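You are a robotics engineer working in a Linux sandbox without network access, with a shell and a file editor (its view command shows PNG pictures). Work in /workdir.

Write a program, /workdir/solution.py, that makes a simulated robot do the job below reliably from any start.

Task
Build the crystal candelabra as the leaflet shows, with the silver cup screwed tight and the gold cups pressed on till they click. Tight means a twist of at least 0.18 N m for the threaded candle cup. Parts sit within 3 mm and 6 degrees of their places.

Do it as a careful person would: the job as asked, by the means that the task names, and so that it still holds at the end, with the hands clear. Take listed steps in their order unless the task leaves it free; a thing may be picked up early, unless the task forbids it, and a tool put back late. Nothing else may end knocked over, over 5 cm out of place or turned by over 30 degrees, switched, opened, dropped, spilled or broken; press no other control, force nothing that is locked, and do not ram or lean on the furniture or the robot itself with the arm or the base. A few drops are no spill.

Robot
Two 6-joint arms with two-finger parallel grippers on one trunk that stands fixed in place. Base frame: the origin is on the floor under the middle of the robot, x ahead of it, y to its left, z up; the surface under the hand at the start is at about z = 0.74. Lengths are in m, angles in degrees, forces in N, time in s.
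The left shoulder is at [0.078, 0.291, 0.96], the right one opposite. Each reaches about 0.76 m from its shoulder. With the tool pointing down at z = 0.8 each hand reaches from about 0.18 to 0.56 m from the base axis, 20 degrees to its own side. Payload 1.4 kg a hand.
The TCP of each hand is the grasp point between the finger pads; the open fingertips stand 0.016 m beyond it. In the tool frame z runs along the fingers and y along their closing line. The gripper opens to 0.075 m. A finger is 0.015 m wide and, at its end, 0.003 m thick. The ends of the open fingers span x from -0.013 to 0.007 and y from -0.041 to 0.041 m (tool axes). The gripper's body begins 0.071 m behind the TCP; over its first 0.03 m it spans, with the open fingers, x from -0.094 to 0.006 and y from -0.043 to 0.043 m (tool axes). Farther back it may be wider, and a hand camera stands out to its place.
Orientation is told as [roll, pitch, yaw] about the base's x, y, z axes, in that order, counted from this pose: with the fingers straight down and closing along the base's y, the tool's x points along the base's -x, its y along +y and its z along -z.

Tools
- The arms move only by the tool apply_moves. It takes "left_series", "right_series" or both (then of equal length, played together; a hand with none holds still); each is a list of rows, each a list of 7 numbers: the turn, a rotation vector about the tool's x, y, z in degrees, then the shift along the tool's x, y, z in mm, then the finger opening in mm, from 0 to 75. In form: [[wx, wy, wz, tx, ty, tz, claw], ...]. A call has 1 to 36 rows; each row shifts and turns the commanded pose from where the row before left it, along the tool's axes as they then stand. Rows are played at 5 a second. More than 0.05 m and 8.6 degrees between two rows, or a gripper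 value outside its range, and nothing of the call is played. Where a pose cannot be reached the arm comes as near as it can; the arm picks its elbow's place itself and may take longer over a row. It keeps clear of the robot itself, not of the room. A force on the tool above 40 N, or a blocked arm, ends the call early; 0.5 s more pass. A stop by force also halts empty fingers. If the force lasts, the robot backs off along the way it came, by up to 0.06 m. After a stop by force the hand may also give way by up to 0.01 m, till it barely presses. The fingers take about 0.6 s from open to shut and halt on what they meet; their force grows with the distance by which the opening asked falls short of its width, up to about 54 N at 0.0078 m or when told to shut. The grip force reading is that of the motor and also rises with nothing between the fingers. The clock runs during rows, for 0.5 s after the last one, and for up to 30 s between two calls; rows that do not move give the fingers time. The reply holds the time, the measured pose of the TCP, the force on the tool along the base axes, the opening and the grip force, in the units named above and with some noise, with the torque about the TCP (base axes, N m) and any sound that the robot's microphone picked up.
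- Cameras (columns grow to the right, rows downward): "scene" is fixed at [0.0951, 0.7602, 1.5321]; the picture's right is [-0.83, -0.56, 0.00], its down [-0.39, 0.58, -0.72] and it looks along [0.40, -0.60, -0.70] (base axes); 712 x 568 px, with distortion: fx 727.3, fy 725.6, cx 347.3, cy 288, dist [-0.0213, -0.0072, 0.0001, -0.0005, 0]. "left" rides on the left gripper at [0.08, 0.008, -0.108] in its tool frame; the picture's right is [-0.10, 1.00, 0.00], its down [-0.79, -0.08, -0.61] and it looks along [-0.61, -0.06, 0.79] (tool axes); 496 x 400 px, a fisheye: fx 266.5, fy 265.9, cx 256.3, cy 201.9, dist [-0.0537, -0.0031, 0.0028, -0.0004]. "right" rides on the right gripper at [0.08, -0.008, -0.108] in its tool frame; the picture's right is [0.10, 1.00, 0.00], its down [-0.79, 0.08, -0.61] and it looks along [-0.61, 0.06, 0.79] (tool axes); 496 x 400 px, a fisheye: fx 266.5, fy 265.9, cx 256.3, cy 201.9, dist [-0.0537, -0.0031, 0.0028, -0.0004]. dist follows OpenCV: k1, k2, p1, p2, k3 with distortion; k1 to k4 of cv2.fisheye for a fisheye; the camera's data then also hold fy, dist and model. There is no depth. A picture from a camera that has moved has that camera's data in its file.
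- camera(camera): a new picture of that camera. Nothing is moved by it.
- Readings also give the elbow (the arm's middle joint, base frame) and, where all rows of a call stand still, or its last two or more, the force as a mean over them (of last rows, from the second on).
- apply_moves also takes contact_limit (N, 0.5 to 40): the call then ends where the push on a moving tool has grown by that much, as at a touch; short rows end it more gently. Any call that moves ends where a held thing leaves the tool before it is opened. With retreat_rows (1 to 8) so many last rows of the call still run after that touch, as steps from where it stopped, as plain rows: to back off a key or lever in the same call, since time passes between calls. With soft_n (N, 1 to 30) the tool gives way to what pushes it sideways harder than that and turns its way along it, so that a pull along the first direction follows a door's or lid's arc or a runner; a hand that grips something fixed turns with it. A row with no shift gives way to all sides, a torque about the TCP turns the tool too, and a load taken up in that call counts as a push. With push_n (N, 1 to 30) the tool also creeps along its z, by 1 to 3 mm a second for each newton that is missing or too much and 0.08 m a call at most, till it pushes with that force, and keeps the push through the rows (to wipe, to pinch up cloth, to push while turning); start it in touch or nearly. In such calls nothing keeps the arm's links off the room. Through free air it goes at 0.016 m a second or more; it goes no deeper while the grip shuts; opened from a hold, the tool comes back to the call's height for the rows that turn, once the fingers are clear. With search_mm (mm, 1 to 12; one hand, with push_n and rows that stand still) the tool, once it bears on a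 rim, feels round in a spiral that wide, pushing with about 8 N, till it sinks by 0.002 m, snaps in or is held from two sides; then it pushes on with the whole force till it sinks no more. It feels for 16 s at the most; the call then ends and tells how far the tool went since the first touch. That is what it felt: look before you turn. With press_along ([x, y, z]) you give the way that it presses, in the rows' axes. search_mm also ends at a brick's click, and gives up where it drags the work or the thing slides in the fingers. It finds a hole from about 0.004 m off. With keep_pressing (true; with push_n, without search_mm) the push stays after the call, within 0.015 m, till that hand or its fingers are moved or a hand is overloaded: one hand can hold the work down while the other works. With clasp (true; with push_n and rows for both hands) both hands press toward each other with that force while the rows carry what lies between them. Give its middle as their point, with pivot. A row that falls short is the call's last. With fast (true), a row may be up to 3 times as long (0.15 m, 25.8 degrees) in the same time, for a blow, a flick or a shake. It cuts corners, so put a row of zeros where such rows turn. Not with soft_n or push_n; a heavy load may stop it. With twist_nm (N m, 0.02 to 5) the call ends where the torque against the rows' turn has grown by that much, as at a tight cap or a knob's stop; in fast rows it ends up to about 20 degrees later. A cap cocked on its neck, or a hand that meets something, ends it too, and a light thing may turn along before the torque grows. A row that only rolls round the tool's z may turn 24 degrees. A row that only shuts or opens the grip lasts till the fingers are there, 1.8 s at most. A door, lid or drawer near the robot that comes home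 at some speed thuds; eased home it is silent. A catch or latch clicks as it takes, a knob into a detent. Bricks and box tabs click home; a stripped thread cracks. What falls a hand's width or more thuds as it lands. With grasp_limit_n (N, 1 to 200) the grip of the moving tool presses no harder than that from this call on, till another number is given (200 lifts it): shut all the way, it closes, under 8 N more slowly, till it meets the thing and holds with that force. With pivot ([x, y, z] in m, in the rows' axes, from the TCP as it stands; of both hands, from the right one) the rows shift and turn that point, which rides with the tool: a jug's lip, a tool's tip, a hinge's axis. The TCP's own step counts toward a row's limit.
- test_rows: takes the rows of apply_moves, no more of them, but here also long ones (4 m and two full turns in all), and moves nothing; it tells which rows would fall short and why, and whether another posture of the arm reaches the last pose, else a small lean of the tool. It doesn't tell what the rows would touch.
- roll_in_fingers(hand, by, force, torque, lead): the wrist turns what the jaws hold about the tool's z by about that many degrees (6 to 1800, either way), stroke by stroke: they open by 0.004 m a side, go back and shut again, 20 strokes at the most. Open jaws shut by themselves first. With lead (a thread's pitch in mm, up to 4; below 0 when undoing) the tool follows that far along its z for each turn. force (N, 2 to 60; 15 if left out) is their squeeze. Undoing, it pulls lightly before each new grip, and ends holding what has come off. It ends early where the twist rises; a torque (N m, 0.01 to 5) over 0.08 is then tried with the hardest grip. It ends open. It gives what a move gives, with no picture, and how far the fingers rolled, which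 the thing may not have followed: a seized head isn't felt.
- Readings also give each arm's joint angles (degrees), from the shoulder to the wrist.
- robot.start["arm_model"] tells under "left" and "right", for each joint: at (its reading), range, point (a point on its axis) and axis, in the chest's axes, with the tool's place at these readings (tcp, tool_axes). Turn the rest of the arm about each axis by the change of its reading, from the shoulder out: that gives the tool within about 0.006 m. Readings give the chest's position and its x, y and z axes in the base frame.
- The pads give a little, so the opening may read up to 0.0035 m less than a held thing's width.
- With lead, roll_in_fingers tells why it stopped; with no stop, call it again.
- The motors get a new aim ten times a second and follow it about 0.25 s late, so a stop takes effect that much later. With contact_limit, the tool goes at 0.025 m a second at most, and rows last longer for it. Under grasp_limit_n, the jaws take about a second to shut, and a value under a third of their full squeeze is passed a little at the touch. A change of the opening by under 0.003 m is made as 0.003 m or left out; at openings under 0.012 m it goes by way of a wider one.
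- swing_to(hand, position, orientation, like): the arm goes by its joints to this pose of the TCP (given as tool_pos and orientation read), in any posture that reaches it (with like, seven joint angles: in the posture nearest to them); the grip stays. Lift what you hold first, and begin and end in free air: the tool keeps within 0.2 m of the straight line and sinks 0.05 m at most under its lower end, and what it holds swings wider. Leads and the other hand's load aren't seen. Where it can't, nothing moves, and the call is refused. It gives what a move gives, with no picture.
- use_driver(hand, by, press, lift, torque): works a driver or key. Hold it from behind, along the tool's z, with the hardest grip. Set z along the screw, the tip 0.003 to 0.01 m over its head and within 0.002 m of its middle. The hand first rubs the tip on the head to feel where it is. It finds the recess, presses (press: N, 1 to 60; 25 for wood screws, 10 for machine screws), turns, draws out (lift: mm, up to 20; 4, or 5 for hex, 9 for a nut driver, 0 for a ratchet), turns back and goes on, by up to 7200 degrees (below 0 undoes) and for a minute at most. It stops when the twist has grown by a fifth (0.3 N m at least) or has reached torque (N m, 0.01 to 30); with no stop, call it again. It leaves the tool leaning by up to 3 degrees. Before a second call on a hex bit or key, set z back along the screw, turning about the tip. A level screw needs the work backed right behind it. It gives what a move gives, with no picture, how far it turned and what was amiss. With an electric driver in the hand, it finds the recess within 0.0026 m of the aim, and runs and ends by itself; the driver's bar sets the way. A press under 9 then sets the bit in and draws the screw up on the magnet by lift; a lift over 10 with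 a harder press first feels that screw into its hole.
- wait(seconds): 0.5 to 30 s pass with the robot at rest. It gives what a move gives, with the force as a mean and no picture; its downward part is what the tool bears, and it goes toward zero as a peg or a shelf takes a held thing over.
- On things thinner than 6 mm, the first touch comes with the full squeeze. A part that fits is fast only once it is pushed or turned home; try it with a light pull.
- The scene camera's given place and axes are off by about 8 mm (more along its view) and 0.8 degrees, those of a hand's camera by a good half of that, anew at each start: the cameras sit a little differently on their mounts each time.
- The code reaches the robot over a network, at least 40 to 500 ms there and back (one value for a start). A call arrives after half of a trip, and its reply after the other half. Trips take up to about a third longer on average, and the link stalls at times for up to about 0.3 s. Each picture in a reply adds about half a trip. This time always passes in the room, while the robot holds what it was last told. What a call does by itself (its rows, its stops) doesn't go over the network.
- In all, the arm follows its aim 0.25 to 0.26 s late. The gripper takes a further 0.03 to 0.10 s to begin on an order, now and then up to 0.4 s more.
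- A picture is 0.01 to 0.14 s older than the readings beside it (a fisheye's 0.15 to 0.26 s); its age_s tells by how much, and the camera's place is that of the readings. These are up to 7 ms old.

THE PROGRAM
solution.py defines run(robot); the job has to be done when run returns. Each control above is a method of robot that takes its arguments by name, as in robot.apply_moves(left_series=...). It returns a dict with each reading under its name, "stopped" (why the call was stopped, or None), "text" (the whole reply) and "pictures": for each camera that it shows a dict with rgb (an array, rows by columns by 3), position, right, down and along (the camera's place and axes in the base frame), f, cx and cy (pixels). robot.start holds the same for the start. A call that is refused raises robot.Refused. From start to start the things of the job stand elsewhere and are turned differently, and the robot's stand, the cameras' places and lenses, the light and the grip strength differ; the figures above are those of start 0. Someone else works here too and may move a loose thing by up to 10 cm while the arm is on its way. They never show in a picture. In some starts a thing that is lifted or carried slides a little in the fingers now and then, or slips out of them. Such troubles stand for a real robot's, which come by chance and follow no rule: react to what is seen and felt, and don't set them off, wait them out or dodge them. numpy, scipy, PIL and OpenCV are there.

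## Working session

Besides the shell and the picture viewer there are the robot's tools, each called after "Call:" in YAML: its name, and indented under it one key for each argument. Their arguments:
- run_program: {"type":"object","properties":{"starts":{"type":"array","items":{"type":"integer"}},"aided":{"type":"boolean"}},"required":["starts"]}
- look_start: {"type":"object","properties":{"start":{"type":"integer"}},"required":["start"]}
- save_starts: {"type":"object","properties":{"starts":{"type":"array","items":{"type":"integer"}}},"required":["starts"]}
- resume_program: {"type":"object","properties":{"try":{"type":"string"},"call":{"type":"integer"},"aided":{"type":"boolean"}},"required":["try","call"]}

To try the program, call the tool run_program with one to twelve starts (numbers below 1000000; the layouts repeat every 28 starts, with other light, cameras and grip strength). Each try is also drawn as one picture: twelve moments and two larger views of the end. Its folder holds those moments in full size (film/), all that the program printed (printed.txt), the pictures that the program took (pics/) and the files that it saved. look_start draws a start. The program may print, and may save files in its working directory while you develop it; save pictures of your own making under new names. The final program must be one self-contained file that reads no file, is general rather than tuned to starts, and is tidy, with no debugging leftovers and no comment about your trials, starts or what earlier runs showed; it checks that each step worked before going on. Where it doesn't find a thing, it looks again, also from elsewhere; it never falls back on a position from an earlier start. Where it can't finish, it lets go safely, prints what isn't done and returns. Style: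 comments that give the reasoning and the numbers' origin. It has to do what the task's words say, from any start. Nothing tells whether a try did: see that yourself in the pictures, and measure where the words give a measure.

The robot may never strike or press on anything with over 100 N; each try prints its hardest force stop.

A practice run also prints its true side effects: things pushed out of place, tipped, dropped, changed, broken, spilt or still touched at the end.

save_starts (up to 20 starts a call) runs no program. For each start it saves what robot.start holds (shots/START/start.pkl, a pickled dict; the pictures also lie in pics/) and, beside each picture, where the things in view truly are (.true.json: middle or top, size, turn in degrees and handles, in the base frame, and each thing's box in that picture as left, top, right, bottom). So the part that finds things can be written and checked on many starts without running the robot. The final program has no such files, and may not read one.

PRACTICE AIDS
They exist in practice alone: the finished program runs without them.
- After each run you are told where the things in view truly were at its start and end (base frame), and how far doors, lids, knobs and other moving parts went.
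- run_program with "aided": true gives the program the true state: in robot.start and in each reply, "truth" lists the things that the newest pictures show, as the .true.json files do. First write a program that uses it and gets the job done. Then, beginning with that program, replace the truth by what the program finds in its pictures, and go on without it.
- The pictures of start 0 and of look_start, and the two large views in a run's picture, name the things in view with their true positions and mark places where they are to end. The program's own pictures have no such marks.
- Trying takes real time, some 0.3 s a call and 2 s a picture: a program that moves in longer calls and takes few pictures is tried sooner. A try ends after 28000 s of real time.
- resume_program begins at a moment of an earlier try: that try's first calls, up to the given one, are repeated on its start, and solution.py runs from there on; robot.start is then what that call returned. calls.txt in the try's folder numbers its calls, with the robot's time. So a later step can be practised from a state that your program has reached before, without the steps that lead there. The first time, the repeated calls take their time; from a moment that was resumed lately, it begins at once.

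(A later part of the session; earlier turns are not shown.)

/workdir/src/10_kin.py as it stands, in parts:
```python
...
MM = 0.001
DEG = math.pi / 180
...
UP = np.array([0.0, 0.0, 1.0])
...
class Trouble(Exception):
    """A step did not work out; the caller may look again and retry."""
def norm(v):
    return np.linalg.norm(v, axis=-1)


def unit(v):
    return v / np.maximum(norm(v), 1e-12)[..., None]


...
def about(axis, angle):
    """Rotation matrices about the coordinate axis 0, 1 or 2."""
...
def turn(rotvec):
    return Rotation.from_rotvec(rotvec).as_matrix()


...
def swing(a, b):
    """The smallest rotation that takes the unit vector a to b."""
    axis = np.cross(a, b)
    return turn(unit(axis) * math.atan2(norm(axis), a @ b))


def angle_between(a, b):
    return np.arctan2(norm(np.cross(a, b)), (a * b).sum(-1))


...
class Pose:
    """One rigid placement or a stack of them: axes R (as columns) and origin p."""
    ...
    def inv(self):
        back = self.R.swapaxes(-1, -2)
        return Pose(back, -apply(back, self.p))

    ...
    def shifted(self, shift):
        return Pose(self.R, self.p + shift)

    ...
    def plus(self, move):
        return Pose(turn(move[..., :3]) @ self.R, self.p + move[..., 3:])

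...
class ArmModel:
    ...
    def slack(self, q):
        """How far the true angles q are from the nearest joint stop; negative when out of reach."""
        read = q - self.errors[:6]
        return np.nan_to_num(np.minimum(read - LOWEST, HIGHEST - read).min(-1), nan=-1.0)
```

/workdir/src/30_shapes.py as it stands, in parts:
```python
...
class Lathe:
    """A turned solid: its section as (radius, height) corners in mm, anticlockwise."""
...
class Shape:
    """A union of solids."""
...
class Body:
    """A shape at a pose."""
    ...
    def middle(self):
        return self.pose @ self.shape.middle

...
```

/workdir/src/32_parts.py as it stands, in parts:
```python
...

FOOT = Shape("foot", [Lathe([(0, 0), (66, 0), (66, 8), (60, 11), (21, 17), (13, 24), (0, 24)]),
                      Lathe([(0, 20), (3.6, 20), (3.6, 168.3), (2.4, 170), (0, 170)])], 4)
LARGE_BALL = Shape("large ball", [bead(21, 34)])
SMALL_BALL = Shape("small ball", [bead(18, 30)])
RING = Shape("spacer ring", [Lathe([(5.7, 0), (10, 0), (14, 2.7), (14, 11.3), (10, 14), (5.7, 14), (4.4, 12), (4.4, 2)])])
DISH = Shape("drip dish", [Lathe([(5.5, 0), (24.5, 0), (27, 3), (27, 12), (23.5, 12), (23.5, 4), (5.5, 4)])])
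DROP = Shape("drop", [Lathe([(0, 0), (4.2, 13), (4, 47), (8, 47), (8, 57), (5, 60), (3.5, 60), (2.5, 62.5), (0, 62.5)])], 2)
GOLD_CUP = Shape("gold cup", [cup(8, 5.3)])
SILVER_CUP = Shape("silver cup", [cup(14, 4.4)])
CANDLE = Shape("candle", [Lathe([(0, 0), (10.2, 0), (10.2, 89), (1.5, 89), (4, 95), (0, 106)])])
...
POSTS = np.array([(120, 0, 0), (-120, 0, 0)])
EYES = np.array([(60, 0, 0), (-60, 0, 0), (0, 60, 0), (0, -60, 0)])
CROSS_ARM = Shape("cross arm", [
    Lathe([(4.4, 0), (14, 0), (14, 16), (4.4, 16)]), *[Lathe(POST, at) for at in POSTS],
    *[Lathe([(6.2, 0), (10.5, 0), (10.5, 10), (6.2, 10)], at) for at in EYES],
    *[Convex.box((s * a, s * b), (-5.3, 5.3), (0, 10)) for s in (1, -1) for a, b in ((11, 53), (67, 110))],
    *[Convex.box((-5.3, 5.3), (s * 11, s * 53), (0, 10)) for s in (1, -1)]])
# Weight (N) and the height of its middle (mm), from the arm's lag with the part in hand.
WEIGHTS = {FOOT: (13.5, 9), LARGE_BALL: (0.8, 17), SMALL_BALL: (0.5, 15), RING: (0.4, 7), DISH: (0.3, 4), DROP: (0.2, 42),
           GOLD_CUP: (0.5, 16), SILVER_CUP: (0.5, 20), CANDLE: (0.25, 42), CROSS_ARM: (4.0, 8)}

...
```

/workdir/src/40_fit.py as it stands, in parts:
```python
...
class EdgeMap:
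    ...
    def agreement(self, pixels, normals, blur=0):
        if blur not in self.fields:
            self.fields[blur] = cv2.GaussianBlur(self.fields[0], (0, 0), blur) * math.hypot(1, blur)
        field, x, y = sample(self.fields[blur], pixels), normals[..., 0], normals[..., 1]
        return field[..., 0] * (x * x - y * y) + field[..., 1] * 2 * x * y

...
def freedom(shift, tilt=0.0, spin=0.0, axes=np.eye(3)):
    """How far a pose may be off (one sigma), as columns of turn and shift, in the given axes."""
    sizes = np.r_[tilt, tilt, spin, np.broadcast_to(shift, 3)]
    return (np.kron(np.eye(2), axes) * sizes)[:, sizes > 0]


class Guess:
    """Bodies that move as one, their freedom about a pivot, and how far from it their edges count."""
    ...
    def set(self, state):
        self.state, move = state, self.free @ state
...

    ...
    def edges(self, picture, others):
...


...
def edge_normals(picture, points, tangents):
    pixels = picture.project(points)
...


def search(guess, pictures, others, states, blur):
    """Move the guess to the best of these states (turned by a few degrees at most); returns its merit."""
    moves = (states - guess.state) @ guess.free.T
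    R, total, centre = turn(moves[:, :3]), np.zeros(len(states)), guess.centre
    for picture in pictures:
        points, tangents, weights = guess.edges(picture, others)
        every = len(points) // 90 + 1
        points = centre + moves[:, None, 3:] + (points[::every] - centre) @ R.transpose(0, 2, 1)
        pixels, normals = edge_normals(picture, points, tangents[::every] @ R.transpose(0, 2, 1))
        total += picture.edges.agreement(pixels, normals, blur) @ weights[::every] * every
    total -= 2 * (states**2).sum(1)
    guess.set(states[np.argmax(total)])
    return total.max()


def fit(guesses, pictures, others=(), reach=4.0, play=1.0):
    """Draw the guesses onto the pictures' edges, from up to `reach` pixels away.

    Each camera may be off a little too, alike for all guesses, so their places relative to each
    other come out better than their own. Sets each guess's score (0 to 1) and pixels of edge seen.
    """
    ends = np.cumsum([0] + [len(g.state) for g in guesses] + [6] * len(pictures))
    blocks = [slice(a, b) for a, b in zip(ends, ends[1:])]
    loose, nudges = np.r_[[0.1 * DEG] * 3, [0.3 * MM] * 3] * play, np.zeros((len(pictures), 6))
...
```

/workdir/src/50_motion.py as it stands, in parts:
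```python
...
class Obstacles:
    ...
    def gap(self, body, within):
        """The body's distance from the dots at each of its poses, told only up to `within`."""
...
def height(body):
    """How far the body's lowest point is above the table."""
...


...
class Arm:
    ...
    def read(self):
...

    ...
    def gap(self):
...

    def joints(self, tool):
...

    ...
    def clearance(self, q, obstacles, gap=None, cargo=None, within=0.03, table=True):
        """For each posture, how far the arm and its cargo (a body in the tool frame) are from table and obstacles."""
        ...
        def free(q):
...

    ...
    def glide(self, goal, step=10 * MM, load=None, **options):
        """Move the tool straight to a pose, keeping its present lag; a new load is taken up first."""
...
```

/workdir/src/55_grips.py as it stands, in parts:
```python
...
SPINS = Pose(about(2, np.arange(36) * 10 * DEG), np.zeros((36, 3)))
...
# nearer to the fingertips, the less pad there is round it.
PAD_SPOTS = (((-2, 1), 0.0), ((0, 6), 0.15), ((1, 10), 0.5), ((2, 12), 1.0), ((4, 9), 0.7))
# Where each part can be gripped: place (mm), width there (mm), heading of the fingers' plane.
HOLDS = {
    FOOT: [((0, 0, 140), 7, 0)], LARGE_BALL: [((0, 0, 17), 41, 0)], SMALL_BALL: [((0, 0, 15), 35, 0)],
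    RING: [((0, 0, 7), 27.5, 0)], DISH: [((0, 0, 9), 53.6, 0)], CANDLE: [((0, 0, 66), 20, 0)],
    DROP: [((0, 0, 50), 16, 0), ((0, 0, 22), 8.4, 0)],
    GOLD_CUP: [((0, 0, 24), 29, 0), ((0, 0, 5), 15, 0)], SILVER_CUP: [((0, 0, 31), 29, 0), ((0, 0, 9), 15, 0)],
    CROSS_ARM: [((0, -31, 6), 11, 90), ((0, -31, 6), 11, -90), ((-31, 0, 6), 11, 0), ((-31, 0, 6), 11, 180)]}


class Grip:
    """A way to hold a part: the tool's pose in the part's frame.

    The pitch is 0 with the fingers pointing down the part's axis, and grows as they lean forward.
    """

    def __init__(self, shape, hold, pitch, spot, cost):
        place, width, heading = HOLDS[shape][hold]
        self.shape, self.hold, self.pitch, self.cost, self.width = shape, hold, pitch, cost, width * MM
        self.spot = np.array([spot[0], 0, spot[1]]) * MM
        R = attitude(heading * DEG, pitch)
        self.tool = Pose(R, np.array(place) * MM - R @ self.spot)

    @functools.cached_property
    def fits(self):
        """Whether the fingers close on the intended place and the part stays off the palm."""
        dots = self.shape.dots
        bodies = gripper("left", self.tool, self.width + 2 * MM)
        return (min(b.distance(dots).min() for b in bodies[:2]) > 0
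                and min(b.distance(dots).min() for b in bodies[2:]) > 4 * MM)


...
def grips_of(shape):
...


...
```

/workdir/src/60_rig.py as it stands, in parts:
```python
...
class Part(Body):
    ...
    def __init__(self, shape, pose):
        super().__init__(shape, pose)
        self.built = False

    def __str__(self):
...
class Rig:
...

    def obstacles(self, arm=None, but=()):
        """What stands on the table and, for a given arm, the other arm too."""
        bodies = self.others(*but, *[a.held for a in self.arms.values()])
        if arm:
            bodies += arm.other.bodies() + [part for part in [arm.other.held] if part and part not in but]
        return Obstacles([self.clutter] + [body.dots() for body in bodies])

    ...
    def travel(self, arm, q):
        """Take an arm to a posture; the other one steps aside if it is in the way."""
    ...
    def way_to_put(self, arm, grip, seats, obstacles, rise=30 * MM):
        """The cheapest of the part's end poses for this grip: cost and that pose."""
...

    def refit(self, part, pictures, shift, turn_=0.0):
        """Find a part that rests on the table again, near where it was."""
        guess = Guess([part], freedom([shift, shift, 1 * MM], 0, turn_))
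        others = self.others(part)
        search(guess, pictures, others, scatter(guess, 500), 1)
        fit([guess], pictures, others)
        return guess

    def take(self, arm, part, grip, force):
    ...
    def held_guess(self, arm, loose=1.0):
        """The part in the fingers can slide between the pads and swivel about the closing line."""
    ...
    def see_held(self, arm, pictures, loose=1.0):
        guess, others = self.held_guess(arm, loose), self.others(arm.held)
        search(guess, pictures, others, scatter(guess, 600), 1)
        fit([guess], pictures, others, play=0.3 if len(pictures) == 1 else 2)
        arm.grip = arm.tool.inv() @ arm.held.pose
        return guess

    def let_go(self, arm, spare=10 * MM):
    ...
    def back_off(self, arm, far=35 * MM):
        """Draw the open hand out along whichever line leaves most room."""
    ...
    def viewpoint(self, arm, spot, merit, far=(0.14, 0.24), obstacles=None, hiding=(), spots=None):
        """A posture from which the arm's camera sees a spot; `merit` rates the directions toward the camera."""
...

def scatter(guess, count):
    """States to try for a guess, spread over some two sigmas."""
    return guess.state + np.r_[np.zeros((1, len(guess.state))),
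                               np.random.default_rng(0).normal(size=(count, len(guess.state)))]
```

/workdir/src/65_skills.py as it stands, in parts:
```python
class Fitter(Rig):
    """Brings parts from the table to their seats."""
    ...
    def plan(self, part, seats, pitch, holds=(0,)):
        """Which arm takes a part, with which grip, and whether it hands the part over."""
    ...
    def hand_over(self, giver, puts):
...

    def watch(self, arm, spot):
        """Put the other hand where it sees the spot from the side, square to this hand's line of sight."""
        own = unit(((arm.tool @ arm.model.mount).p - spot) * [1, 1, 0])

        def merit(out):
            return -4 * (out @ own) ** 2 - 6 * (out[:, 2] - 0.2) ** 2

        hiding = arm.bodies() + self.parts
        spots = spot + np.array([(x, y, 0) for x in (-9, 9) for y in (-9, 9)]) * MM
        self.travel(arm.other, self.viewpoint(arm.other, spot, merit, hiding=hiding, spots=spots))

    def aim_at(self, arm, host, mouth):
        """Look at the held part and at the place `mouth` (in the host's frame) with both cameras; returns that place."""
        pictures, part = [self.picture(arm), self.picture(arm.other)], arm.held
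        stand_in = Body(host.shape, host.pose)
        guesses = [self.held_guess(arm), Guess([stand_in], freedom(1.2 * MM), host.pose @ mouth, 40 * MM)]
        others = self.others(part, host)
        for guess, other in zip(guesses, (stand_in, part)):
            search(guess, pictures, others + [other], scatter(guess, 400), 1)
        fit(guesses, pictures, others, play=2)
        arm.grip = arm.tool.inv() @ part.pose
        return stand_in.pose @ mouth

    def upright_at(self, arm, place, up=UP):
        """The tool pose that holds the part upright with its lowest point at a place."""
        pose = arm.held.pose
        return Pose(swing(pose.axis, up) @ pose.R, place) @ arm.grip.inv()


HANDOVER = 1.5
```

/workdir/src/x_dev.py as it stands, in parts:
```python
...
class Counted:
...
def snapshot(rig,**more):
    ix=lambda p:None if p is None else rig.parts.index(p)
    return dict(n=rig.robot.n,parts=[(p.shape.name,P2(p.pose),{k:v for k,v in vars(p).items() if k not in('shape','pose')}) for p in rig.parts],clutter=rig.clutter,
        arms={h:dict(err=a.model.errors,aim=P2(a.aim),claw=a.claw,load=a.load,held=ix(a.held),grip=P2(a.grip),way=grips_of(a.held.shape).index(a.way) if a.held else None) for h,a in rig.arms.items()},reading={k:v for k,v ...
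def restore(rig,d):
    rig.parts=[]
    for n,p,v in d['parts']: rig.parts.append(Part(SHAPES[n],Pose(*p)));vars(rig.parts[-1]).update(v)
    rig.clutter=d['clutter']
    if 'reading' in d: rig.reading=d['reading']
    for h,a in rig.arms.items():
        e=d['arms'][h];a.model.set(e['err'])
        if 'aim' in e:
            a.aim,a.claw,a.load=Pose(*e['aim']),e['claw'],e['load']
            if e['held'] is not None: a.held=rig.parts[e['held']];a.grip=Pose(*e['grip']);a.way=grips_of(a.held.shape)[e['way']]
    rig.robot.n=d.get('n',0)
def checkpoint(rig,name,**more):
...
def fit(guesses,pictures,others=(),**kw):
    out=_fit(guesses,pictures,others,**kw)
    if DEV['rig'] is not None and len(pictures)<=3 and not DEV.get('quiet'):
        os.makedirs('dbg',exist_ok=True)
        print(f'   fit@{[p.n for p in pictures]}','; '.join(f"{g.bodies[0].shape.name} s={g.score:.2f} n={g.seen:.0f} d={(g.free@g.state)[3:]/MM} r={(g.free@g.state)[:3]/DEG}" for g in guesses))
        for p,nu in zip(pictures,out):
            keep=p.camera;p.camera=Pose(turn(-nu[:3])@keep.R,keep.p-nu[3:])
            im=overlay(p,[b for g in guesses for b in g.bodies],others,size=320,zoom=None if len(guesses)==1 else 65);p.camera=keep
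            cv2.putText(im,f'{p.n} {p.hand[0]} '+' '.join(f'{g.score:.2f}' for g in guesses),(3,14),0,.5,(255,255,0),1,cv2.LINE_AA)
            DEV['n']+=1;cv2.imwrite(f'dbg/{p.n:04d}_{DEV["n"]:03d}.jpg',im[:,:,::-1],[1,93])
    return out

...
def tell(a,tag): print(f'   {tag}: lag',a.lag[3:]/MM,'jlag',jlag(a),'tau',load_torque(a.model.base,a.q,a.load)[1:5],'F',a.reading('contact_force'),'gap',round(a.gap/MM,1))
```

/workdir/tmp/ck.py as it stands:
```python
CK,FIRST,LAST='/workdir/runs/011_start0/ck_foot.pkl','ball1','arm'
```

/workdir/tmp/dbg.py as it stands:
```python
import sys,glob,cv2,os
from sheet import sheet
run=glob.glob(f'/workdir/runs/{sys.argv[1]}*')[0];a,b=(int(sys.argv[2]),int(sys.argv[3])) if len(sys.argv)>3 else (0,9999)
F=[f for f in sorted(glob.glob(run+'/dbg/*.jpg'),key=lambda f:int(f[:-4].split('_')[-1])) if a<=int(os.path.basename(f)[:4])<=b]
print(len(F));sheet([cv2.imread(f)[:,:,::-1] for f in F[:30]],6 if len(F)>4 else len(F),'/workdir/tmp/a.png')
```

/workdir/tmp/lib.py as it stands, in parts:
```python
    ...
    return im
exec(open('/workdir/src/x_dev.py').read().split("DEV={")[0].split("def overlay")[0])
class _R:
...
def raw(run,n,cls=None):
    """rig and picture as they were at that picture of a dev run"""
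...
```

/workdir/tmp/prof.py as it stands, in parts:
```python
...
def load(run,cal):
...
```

View /workdir/tmp/a.png

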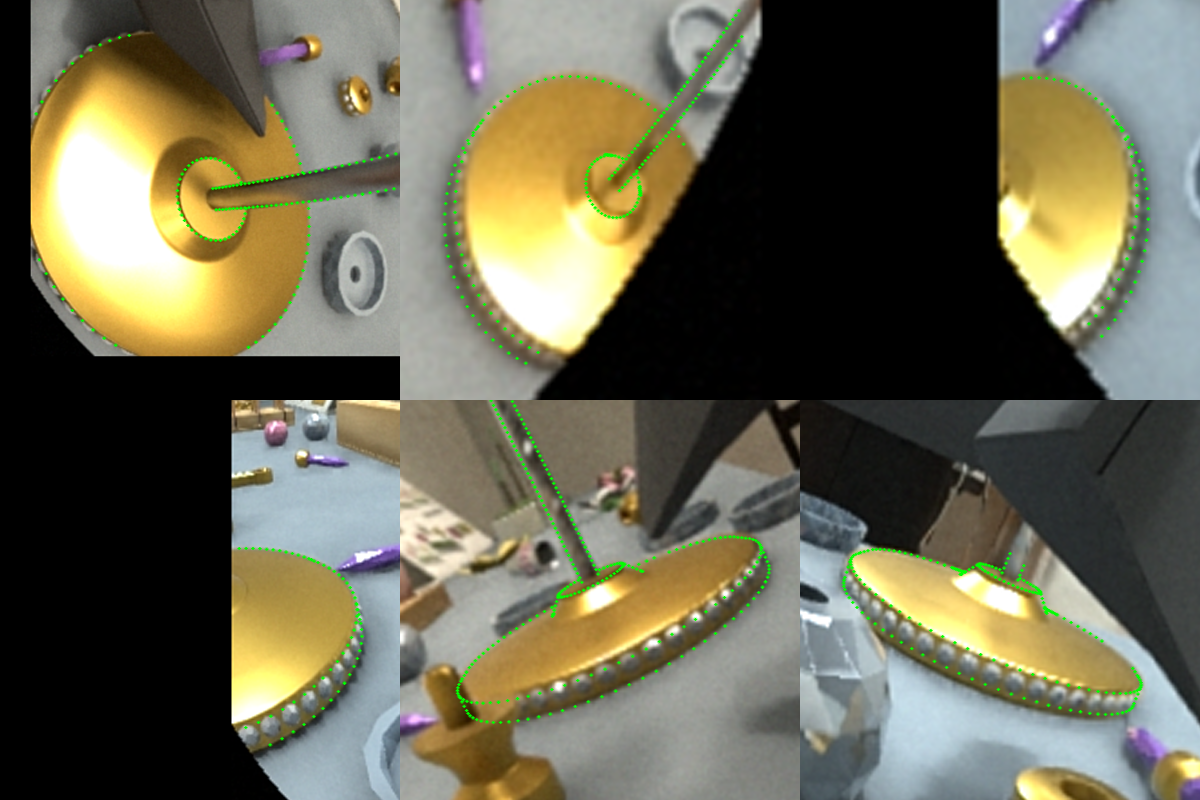

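```bash
cd /workdir && python3 - <<'EOF'
s=open('src/32_parts.py').read()
s=s.replace('''Lathe([(0, 0), (66, 0), (66, 8), (60, 11), (21, 17), (13, 24), (0, 24)]),
                      Lathe([(0, 20), (3.6, 20), (3.6, 168.3), (2.4, 170), (0, 170)])], 4)''','''Lathe([(0, 0), (66, 0), (66, 8), (61.5, 11), (20, 17.4), (14, 24), (0, 24)]),
                      Lathe([(0, 20), (3.6, 20), (3.6, ROD_TOP - 1.7), (2.4, ROD_TOP), (0, ROD_TOP)])], 4)''')
s=s.replace('FOOT = Shape(','ROD_TOP = 168.5\nFOOT = Shape(')
s=s.replace('Lathe([(4.4, 0), (14, 0), (14, 16), (4.4, 16)])','Lathe([(5.6, 0), (14, 0), (14, 16), (5.6, 16), (4.4, 14), (4.4, 2)])')
s=s.replace('CROSS_ARM: (4.0, 8)','CROSS_ARM: (3.0, 8)').replace('DROP: (0.2, 42)','DROP: (0.2, 47)')
open('src/32_parts.py','w').write(s)

s=open('src/55_grips.py').read()
s=s.replace('PAD_SPOTS = (((-2, 1), 0.0), ((0, 6), 0.15), ((1, 10), 0.5), ((2, 12), 1.0), ((4, 9), 0.7))','PAD_SPOTS = (((-2, 1), 0.0), ((0, 6), 0.1), ((1, 10), 0.35), ((3, 11.5), 0.7))')
a=s.index('HOLDS = {'),s.index('class Grip')
s=s[:a[0]]+'''HOLDS = {
    FOOT: [((0, 0, 138), 7, 0)], LARGE_BALL: [((0, 0, 17), 41, 0)], SMALL_BALL: [((0, 0, 15), 35, 0)],
    RING: [((0, 0, 8), 27.5, 0)], DISH: [((0, 0, 8.5), 53.6, 0)], CANDLE: [((0, 0, 66), 20.4, 0)],
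    DROP: [((0, 0, 52.5), 16, 0), ((0, 0, 27), 8.4, 0)],
    GOLD_CUP: [((0, 0, 25), 29, 0), ((0, 0, 4), 18, 0)], SILVER_CUP: [((0, 0, 31), 29, 0), ((0, 0, 7), 18, 0)],
    CROSS_ARM: [((0, -31, 6), 11, 90), ((0, -31, 6), 11, -90), ((-31, 0, 6), 11, 0), ((-31, 0, 6), 11, 180)]}


'''+s[a[1]:]
open('src/55_grips.py','w').write(s)

s=open('src/40_fit.py').read()
a=s.index('def search('),s.index('def fit(')
s=s[:a[0]]+'''def search(guess, pictures, others, count=600, blur=1.0):
    """Move the guess to where it agrees best with the pictures (turning it by a few degrees at most).

    Tries `count` states over its freedom, then more round the best of them; returns the best merit.
    """
    random, centre, views = np.random.default_rng(0), guess.centre, [guess.edges(p, others) for p in pictures]

    def merits(states, blur):
        moves = (states - guess.state) @ guess.free.T
        R, total = turn(moves[:, :3]).transpose(0, 2, 1), -2 * (states**2).sum(1)
        for picture, (points, tangents, weights) in zip(pictures, views):
            every = len(points) // 100 + 1
            pixels, normals = edge_normals(picture, centre + moves[:, None, 3:] + (points[::every] - centre) @ R, tangents[::every] @ R)
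            total += picture.edges.agreement(pixels, normals, blur) @ weights[::every] * every
        return total

    size = len(guess.state)
    states = np.r_[[guess.state], random.normal(0, 1.1, (count, size))]
    best = states[np.argsort(-merits(states, blur))[:8]]
    states = (best + random.normal(0, min(0.4, 1.5 * count ** (-1 / size)), (count // 16, 8, size))).reshape(-1, size)
    states = np.r_[best, states]
    total = merits(states, min(blur, 1.0))
    guess.set(states[np.argmax(total)])
    return total.max()


'''+s[a[1]:]
open('src/40_fit.py','w').write(s)

s=open('src/60_rig.py').read()
s=s.replace('search(guess, pictures, others, scatter(guess, 500), 1)','search(guess, pictures, others, 800, 1.5)').replace('search(guess, pictures, others, scatter(guess, 600), 1)','search(guess, pictures, others)')
s=s[:s.index('def scatter')].rstrip()+'\n'
s=s.replace("        self.built = False\n","        self.built, self.host = False, None  # whether it is in its place, and on which part\n")
s=s.replace('''    def obstacles(self''','''    def family(self, part):
        """The part with all that sits on it."""
        return [part] + [member for child in self.parts if child.host is part for member in self.family(child)]

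    def obstacles(self''')
open('src/60_rig.py','w').write(s)

s=open('src/65_skills.py').read()
a=s.index('    def watch(')
s=s[:a]+'''    def watch(self, arm, spot):
        """Put the other hand where it sees the spot from the side, square to this hand's line of sight."""
        own = unit(((arm.tool @ arm.model.mount).p - spot) * [1, 1, 0])

        def merit(out):
            return -4 * (out @ own) ** 2 - 6 * (out[:, 2] - 0.3) ** 2

        hiding = arm.bodies() + self.parts
        spots = spot + np.array([(x, y, 3) for x in (-9, 9) for y in (-9, 9)]) * MM
        self.travel(arm.other, self.viewpoint(arm.other, spot, merit, hiding=hiding, spots=spots))

    def see_build(self, pictures):
        """Follow the work as a whole, which no single stray edge can lead astray."""
        foot = next(p for p in self.parts if p.shape is FOOT)
        whole = self.family(foot)
        others = self.others(*whole)
        search(Guess(whole, freedom(np.array([2, 2, 0.5]) * MM)), pictures, others)
        # The cross arm is loose on the rod until the silver cup clamps it.
        swinging = [self.family(p) for p in whole if p.shape is CROSS_ARM]
        guesses = [Guess([p for p in whole if p not in sum(swinging, [])], freedom(np.array([1, 1, 0.5]) * MM))]
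        for bodies in swinging:
            guesses.append(Guess(bodies, freedom(0.4 * MM, 1 * DEG, 2.5 * DEG), bodies[0].pose.p))
            search(guesses[1], pictures, self.others(*bodies))
        fit(guesses, pictures, others, reach=3, play=2)
        return guesses

    def aim(self, arm, seat, host):
        """Look at the held part and its seat's mouth with both cameras; `host` is moved to where the mouth shows."""
        pictures, part = [self.picture(arm), self.picture(arm.other)], arm.held
        if host is None:
            self.see_build(pictures)
            host = Body(seat.host.shape, seat.host.pose)
        held, mouth = self.held_guess(arm), Guess([host], freedom(0.7 * MM), host.pose @ seat.mouth, 35 * MM)
        others = self.others(part, seat.host)
        search(held, pictures, others + [host])
        search(mouth, pictures, others + [part], 150)
        fit([held, mouth], pictures, others, reach=3, play=2)
        arm.grip = arm.tool.inv() @ part.pose
        return host

    def upright_at(self, arm, place, up=UP):
        """The tool pose that holds the part upright with its lowest point at a place."""
        pose = arm.held.pose
        return Pose(swing(pose.axis, up) @ pose.R, place) @ arm.grip.inv()

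    def line_up(self, arm, seat, host=None):
        """Bring the held part just above its seat's mouth; returns the host as the cameras see it there."""
        part, up = arm.held, seat.host.pose.axis
        host = self.aim(arm, seat, host)
        arm.glide(self.upright_at(arm, host.pose @ seat.mouth + up * 6 * MM, up))
        mouth = self.aim(arm, seat, host).pose @ seat.mouth
        # Always coming down, so that friction holds the joints back the same way as in the entry.
        for rise in (4, 3, 2.5, 2):
            if norm((part.pose.p - mouth)[:2]) < seat.play:
                break
            arm.glide(self.upright_at(arm, mouth + up * rise * MM, up))
        return host

    def lower(self, arm, depth, step=4 * MM):
        """Move the held part straight down; returns how far it fell short."""
        before = arm.held.pose.p
        arm.glide(arm.tool.shifted(-UP * depth), step)
        return depth - (before - arm.held.pose.p)[2]

    def enter(self, arm, seat):
        """Start the held part on its seat. A blocked part shows as lag, since the soft wrist gives first."""
        part, host = arm.held, None
        for _ in range(4):
            host = self.line_up(arm, seat, host)
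            mouth, lag = host.pose @ seat.mouth, arm.lag
            for depth in (3 * MM, min(8 * MM, seat.depth - 1 * MM)):
                self.lower(arm, part.pose.p[2] - mouth[2] + depth, 2.5 * MM)
                print("   entering", (part.pose.p - mouth) / MM, (arm.lag - lag)[3:] / MM)
                if mouth[2] - part.pose.p[2] < depth - 2.5 * MM or norm((part.pose.p - mouth)[:2]) > 3 * MM + seat.play:
                    break
            else:
                return host
            arm.aim = arm.aim.plus(-arm.lag)
            arm.glide(self.upright_at(arm, mouth + UP * 14 * MM))
            host = None
        raise Trouble(f"the {part} does not go onto its place")

    def sink(self, arm, seat, host):
        """Take the part down as far as the hand has room to; it slides the rest."""
        part = arm.held
        depths = np.linspace(0, part.pose.p[2] - (host.pose @ seat.place)[2], 40)
        q = arm.joints(arm.tool.shifted(-UP * depths[:, None]))
        ok = arm.model.slack(q) > 1 * DEG
        ok[ok] = arm.clearance(q[ok], self.obstacles(arm), arm.gap + 6 * MM) > 2.5 * MM
        left = depths[max(0, np.argmin(np.r_[ok, False]) - 1)] - 1 * MM
        print("   room for", round(left / MM), "of", round(depths[-1] / MM))
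        while left > 1 * MM:
            depth = min(left, 40 * MM)
            left -= depth
            if self.lower(arm, depth, 6 * MM) > 4 * MM:
                break
        print("   sunk", (part.pose.p - host.pose @ seat.place) / MM, arm.lag[3:] / MM)

    def leave(self, arm, seat):
        """Let go, and see whether the part has come to sit in its place."""
        part = self.let_go(arm)
        place = seat.host.pose @ seat.place
        part.pose = Pose(swing(part.pose.axis, seat.host.pose.axis) @ part.pose.R, place)
        self.back_off(arm)
        pictures = [self.picture(arm), self.picture(arm.other)]
        guess = Guess([part], freedom(np.array([1, 1, 2.5]) * MM, 2 * DEG, 3 * DEG * (part.shape is CROSS_ARM)))
        self.see_build(pictures)
        search(guess, pictures, self.others(part))
        fit([guess], pictures, self.others(part), play=2)
        part.built, part.host = True, seat.host
        print("   SEATED", part, (part.pose.p - seat.host.pose @ seat.place) / MM, round(angle_between(part.pose.axis, UP) / DEG, 1))


class Seat:
    """Where a part belongs on its host (mm, host's frame), and the height at which it first engages."""

    def __init__(self, host, place, top, play=0.6):
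        self.host, self.place, self.play = host, np.array(place) * MM, play * MM
        self.mouth = np.r_[self.place[:2], top * MM]
        self.depth = self.mouth[2] - self.place[2]


HANDOVER = 1.5
'''
open('src/65_skills.py','w').write(s)

s=open('src/x_dev.py').read()
s=s.replace("{k:v for k,v in vars(p).items() if k not in('shape','pose')}","{k:(ix(v) if k=='host' else v) for k,v in vars(p).items() if k not in('shape','pose')}")
s=s.replace("    rig.clutter=d['clutter']\n","    for p in rig.parts: p.host=None if p.host is None else rig.parts[p.host]\n    rig.clutter=d['clutter']\n")
s=s.replace("way=grips_of(a.held.shape).index(a.way) if a.held else None","way=(a.way.hold,a.way.pitch,a.way.spot[::2]/MM,a.way.cost) if a.held else None")
s=s.replace("a.way=grips_of(a.held.shape)[e['way']]","a.way=Grip(a.held.shape,*e['way']) if isinstance(e['way'],tuple) else grips_of(a.held.shape)[0]")
s=s.replace("zoom=None if len(guesses)==1 else 65)","zoom=None if len(guesses)==1 else 65 if guesses[-1].within<1 else 170)")
open('src/x_dev.py','w').write(s)
EOF
cat > tmp/t.py <<'EOF'
from lib import *
d=pickle.load(open('runs/011_start0/ck_foot.pkl','rb'))
P=d['parts'];P[17]=(P[17][0],pickle.load(open('tmp/gold17.pkl','rb')),P[17][2])
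for k,(n,(R,p),v) in enumerate(P):
    if n=='drop': P[k]=(n,(R,p-R[:,2]*4.5*MM),v)
    if n=='foot': P[k]=(n,(R,np.r_[p[:2],.7405]),dict(built=True))
pickle.dump(d,open('tmp/ck_foot.pkl','wb'))
EOF
python3 tmp/t.py
cat > tmp/e8.py <<'EOF'

def named(rig,shape): return [p for p in rig.parts if p.shape is shape and not p.built]
def bring(rig,part,seat,pitch,holds=(0,),yaws=None):
    spins=SPINS if yaws is None else Pose(about(2,np.array(yaws)*DEG),np.zeros((len(yaws),3)))
    tops=Pose(np.eye(3),seat.host.pose@seat.mouth-UP*min(seat.depth,12*MM))@spins
    t=time.process_time();cost,arm,grip,puts=rig.plan(part,tops,pitch*DEG,holds)
    print('PLAN',part,round(cost,2),arm.hand,grip.hold,round(grip.pitch/DEG),grip.spot/MM,bool(puts),round(time.process_time()-t,1))
    rig.take(arm,part,grip,60 if part.shape is CROSS_ARM else 20);tell(arm,'lifted');rig.see_held(arm,[rig.picture(arm)])
    if puts: rig.hand_over(arm,puts);arm=arm.other;print('   taken over',round(arm.way.pitch/DEG),arm.way.spot/MM)
    _,pose=rig.way_to_put(arm,arm.way,tops,rig.obstacles())
    tool=Pose(pose.R,seat.host.pose@seat.mouth+UP*18*MM)@arm.way.tool
    rig.travel(arm,arm.joints(tool));rig.watch(arm,seat.host.pose@seat.mouth)
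    return arm
def run(robot):
    rig=Fitter(Counted(robot));restore(rig,pickle.load(open(CK,'rb')));L,R=rig.arms['left'],rig.arms['right']
    foot=[p for p in rig.parts if p.shape is FOOT][0]
    B=lambda s:[p for p in rig.parts if p.shape is s and p.built]
    rod=lambda z:Seat(foot,(0,0,z),ROD_TOP)
    def steps():
        yield 'ball1',named(rig,LARGE_BALL)[-1:],rod(24),48,{}
        yield 'ring',named(rig,RING),rod(58),42,{}
        yield 'ball2',named(rig,LARGE_BALL),rod(72),42,{}
        yield 'arm',named(rig,CROSS_ARM),rod(106),30,dict(yaws=[80,90,100,-80,-90,-100],holds=(0,1))
        A=B(CROSS_ARM)[0]
        for k,e in enumerate(sorted(EYES,key=lambda e:-(A.pose@(e*MM))[0])): yield f'drop{k}',sorted(named(rig,DROP),key=lambda p:p.middle[0]),Seat(A,e+[0,0,10-47],10,1.5),40,{}
        yield 'small',named(rig,SMALL_BALL),rod(122),36,{}
        yield 'dish0',named(rig,DISH),rod(152),30,{}
        for k,e in enumerate(POSTS): yield f'dish{k+1}',named(rig,DISH),Seat(A,e+[0,0,28],42,.8),30,{}
    on=False
    for name,parts,seat,pitch,kw in steps():
        on=on or name==FIRST
        if not on: continue
        try:
            print('#####',name);arm=bring(rig,parts[0],seat,pitch,**kw);host=rig.enter(arm,seat);rig.sink(arm,seat,host);rig.leave(arm,seat);checkpoint(rig,name)
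        except Exception: traceback.print_exc(file=__import__('sys').stdout);break
        if name==LAST: break
    print('robot time spent',rig.robot.spent,time.process_time())
EOF
echo "CK,FIRST,LAST='/workdir/tmp/ck_foot.pkl','ball1','arm'" > tmp/ck.py; tmp/build.sh src/x_dev.py tmp/e8.py tmp/ck.py
```

```text
(no output)
```

Call:
resume_program:
  try: "011_start0"
  call: 27

```text
start 0: the program ran to its end; ended at 130 s after 53 calls; force stops 0; side effects: candelabra ball is still touched; picture: runs/014_start0/film.png
truly, at the start (base frame, m): candelabra foot middle [0.593, 0.098, 0.825], turned 177.0 degrees; large crystal ball middle [0.558, 0.48, 0.757], turned 179.0 degrees; spacer ring middle [0.503, -0.009, 0.747], turned 154.0 degrees; large crystal ball middle [0.494, -0.072, 0.757], turned -54.0 degrees; cross arm middle [0.375, 0.275, 0.761], turned -90.0 degrees; small crystal ball middle [0.494, 0.473, 0.755], turned 12.0 degrees; drip dish middle [0.405, -0.082, 0.746], turned 130.0 degrees; drip dish middle [0.264, -0.048, 0.746], turned -59.0 degrees; drip dish middle [0.314, -0.134, 0.746], turned -173.0 degrees; taper candle middle [0.579, -0.202, 0.798], turned -92.0 degrees; taper candle middle [0.577, -0.263, 0.798], turned -92.0 degrees; taper candle middle [0.574, -0.325, 0.798], turned -92.0 degrees; crystal drop middle [0.505, 0.294, 0.746], turned -125.0 degrees; crystal drop middle [0.456, 0.045, 0.746], turned 74.0 degrees; crystal drop middle [0.727, 0.462, 0.746], turned -122.0 degrees; crystal drop middle [0.627, 0.453, 0.746], turned 91.0 degrees
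truly, at the end (base frame, m): candelabra foot middle [0.355, 0.026, 0.825], turned 154.0 degrees; large crystal ball middle [0.557, 0.482, 0.785], turned 179.0 degrees; spacer ring middle [0.355, 0.025, 0.807], turned 169.0 degrees; large crystal ball middle [0.356, 0.026, 0.783], turned -29.0 degrees; cross arm middle [0.375, 0.275, 0.761], turned -90.0 degrees; small crystal ball middle [0.494, 0.473, 0.755], turned 12.0 degrees; drip dish middle [0.405, -0.082, 0.746], turned 130.0 degrees; drip dish middle [0.264, -0.048, 0.746], turned -59.0 degrees; drip dish middle [0.314, -0.134, 0.746], turned -173.0 degrees; taper candle middle [0.579, -0.202, 0.798], turned -92.0 degrees; taper candle middle [0.577, -0.263, 0.798], turned -92.0 degrees; crystal drop middle [0.505, 0.294, 0.746], turned -125.0 degrees; crystal drop middle [0.456, 0.045, 0.746], turned 74.0 degrees; crystal drop middle [0.727, 0.462, 0.746], turned -122.0 degrees; crystal drop middle [0.627, 0.453, 0.746], turned 91.0 degrees; threaded candle cup middle [0.441, -0.282, 0.754], turned -45.0 degrees
] large ball s=0.38 n=431 d=[-1.24  0.86  1.88] r=[0.17 0.76 0.  ]
   SEATED large ball [-0.87  0.15  2.32] 0.9
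== checkpoint ball1 at call 51 t=80.3
##### ring
PLAN spacer ring 1.92 right 0 18 [ 3.   0.  11.5] False 1.0
   fit@[53] spacer ring s=0.56 n=219 d=[-2.26 -0.1   0.04] r=[0. 0. 0.]
   lifted: lag [-1.01 -0.55  0.25] jlag [ 0.02 -0.19  0.28  0.05 -0.04  0.1 ] tau [0.2  0.11 0.01 0.  ] F [-2.7 -2.5  0.2] gap 26.9
   fit@[58] spacer ring s=0.53 n=185 d=[-2.7   0.33  0.55] r=[ 0.54 -0.64  0.03]
   fit@[61, 62] foot s=0.42 n=1453 d=[ 0.7  -0.3  -0.18] r=[0. 0. 0.]
   fit@[61, 62] spacer ring s=0.43 n=323 d=[ 1.26  2.42 -1.46] r=[ 1.27 -0.8  -0.06]; foot s=0.44 n=208 d=[ 0.46 -0.82  0.36] r=[0. 0. 0.]
   fit@[64, 65] spacer ring s=0.42 n=315 d=[ 0.52 -0.11  0.5 ] r=[-0.21  0.55 -0.04]; foot s=0.47 n=175 d=[-0.28  0.27 -0.14] r=[0. 0. 0.]
   entering [-0.06  0.25 -2.46] [-0.33 -0.53 -0.48]
   entering [ 0.19 -0.11 -8.35] [-0.55 -0.19 -0.12]
   room for 78 of 102
   sunk [-2.4   1.41 25.9 ] [ 0.1  -0.29 -0.84]
   fit@[72, 73] foot s=0.42 n=1604 d=[ 0.71 -0.3  -0.07] r=[0. 0. 0.]
   fit@[72, 73] spacer ring s=0.36 n=339 d=[-0.95  0.32  1.54] r=[-0.34 -0.6   0.  ]
   SEATED spacer ring [ 1.04 -2.02  0.57] 2.3
== checkpoint ring at call 73 t=114.4
##### ball2
PLAN large ball 0.29 left 0 42 [0. 0. 6.] False 1.3
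   fit@[75] large ball s=0.31 n=248 d=[-0.1   2.5  -0.43] r=[0. 0. 0.]
   lifted: lag [-2.63  0.87  0.16] jlag [ 0.09 -0.28  0.26  0.4   0.26  0.23] tau [0.41 0.26 0.1  0.01] F [ 3.8  1.7 -1.5] gap 40.8
   fit@[80] large ball s=0.46 n=214 d=[ 0.46  0.62 -0.99] r=[-0.47  1.81 -0.02]
Traceback (most recent call last):
  File "solution.py", line 1659, in run
    print('#####',name);arm=bring(rig,parts[0],seat,pitch,**kw);host=rig.enter(arm,seat);rig.sink(arm,seat,host);rig.leave(arm,seat);checkpoint(rig,name)
                            ~~~~~^^^^^^^^^^^^^^^^^^^^^^^^^^^^^^
  File "solution.py", line 1637, in bring
    rig.travel(arm,arm.joints(tool));rig.watch(arm,seat.host.pose@seat.mouth)
    ~~~~~~~~~~^^^^^^^^^^^^^^^^^^^^^^
  File "solution.py", line 1199, in travel
    self.park(arm.other)
    ~~~~~~~~~^^^^^^^^^^^
  File "solution.py", line 1192, in park
    arm.follow(arm.route(rest, self.obstacles(arm)))
               ~~~~~~~~~^^^^^^^^^^^^^^^^^^^^^^^^^^^
  File "solution.py", line 1006, in route
    raise Trouble(f"no free way for the {self.hand} arm")
<run_path>.Trouble: no free way for the right arm
robot time spent 43.46664547920227 8.323680984
```

```bash
cd /workdir
head -20 runs/014_start0/printed.txt | cut -c1-200; cat > tmp/t.py <<'EOF'
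from prof import *
r,p=raw('014',80);a=r.arms['right'];obs=r.obstacles(a)
print(a.q/DEG,a.tool.p,a.tool.axis,a.gap)
for b in a.bodies(a.q[None]): print(b.shape.name,obs.gap(b,.05)/MM,height(b)/MM)
EOF
python3 tmp/t.py; cd tmp && python3 dbg.py 014 36 73
```

```text
##### ball1
PLAN large ball 0.28 right 0 48 [0. 0. 6.] False 2.4
   fit@[29] large ball s=0.53 n=229 d=[-0.53 -0.83 -0.01] r=[0. 0. 0.]
   lifted: lag [-0.46 -0.35 -0.16] jlag [-0.06 -0.06 -0.19  0.63  0.09  0.17] tau [0.37 0.25 0.12 0.  ] F [ 2.4  0.6 -2.6] gap 40.5
   fit@[34] large ball s=0.46 n=172 d=[-0.14  0.67 -0.95] r=[-0.48  1.02 -0.02]
   fit@[37, 38] foot s=0.52 n=1037 d=[ 0.85 -0.21 -0.15] r=[0. 0. 0.]
   fit@[37, 38] large ball s=0.51 n=363 d=[0.5  1.76 0.08] r=[ 0.07  0.25 -0.02]; foot s=0.43 n=239 d=[-0.12 -0.54  0.34] r=[0. 0. 0.]
   fit@[40, 41] large ball s=0.43 n=368 d=[-0.12 -0.09  0.21] r=[-0.33  0.46 -0.01]; foot s=0.43 n=238 d=[-0.15  0.11 -0.07] r=[0. 0. 0.]
   entering [ 0.86 -0.2  -1.02] [-0.74  0.33 -1.99]
   entering [ 0.67 -0.3  -9.29] [-0.48  0.36 -0.68]
   room for 99 of 135
   sunk [-2.65  1.98 35.86] [-0.3  -0.78 -0.87]
   fit@[50, 51] foot s=0.44 n=1275 d=[ 0.53  0.31 -0.13] r=[0. 0. 0.]
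   fit@[50, 51] large ball s=0.38 n=431 d=[-1.24  0.86  1.88] r=[0.17 0.76 0.  ]
   SEATED large ball [-0.87  0.15  2.32] 0.9
== checkpoint ball1 at call 51 t=80.3
##### ring
PLAN spacer ring 1.92 right 0 18 [ 3.   0.  11.5] False 1.0
   fit@[53] spacer ring s=0.56 n=219 d=[-2.26 -0.1   0.04] r=[0. 0. 0.]
   lifted: lag [-1.01 -0.55  0.25] jlag [ 0.02 -0.19  0.28  0.05 -0.04  0.1 ] tau [0.2  0.11 0.01 0.  ] F [-2.7 -2.5  0.2] gap 26.9
[49.07 32.74 -3.88 46.26 -1.52 -0.7 ] [0.35 0.02 0.87] [ 0.2   0.18 -0.96] 0.0391
finger [13.68] [116.74]
finger [18.59] [118.24]
palm [24.42] [196.56]
camera [50.] [210.53]
upper arm [50.] [161.4]
forearm [50.] [329.]
wrist [50.] [264.59]
22
```

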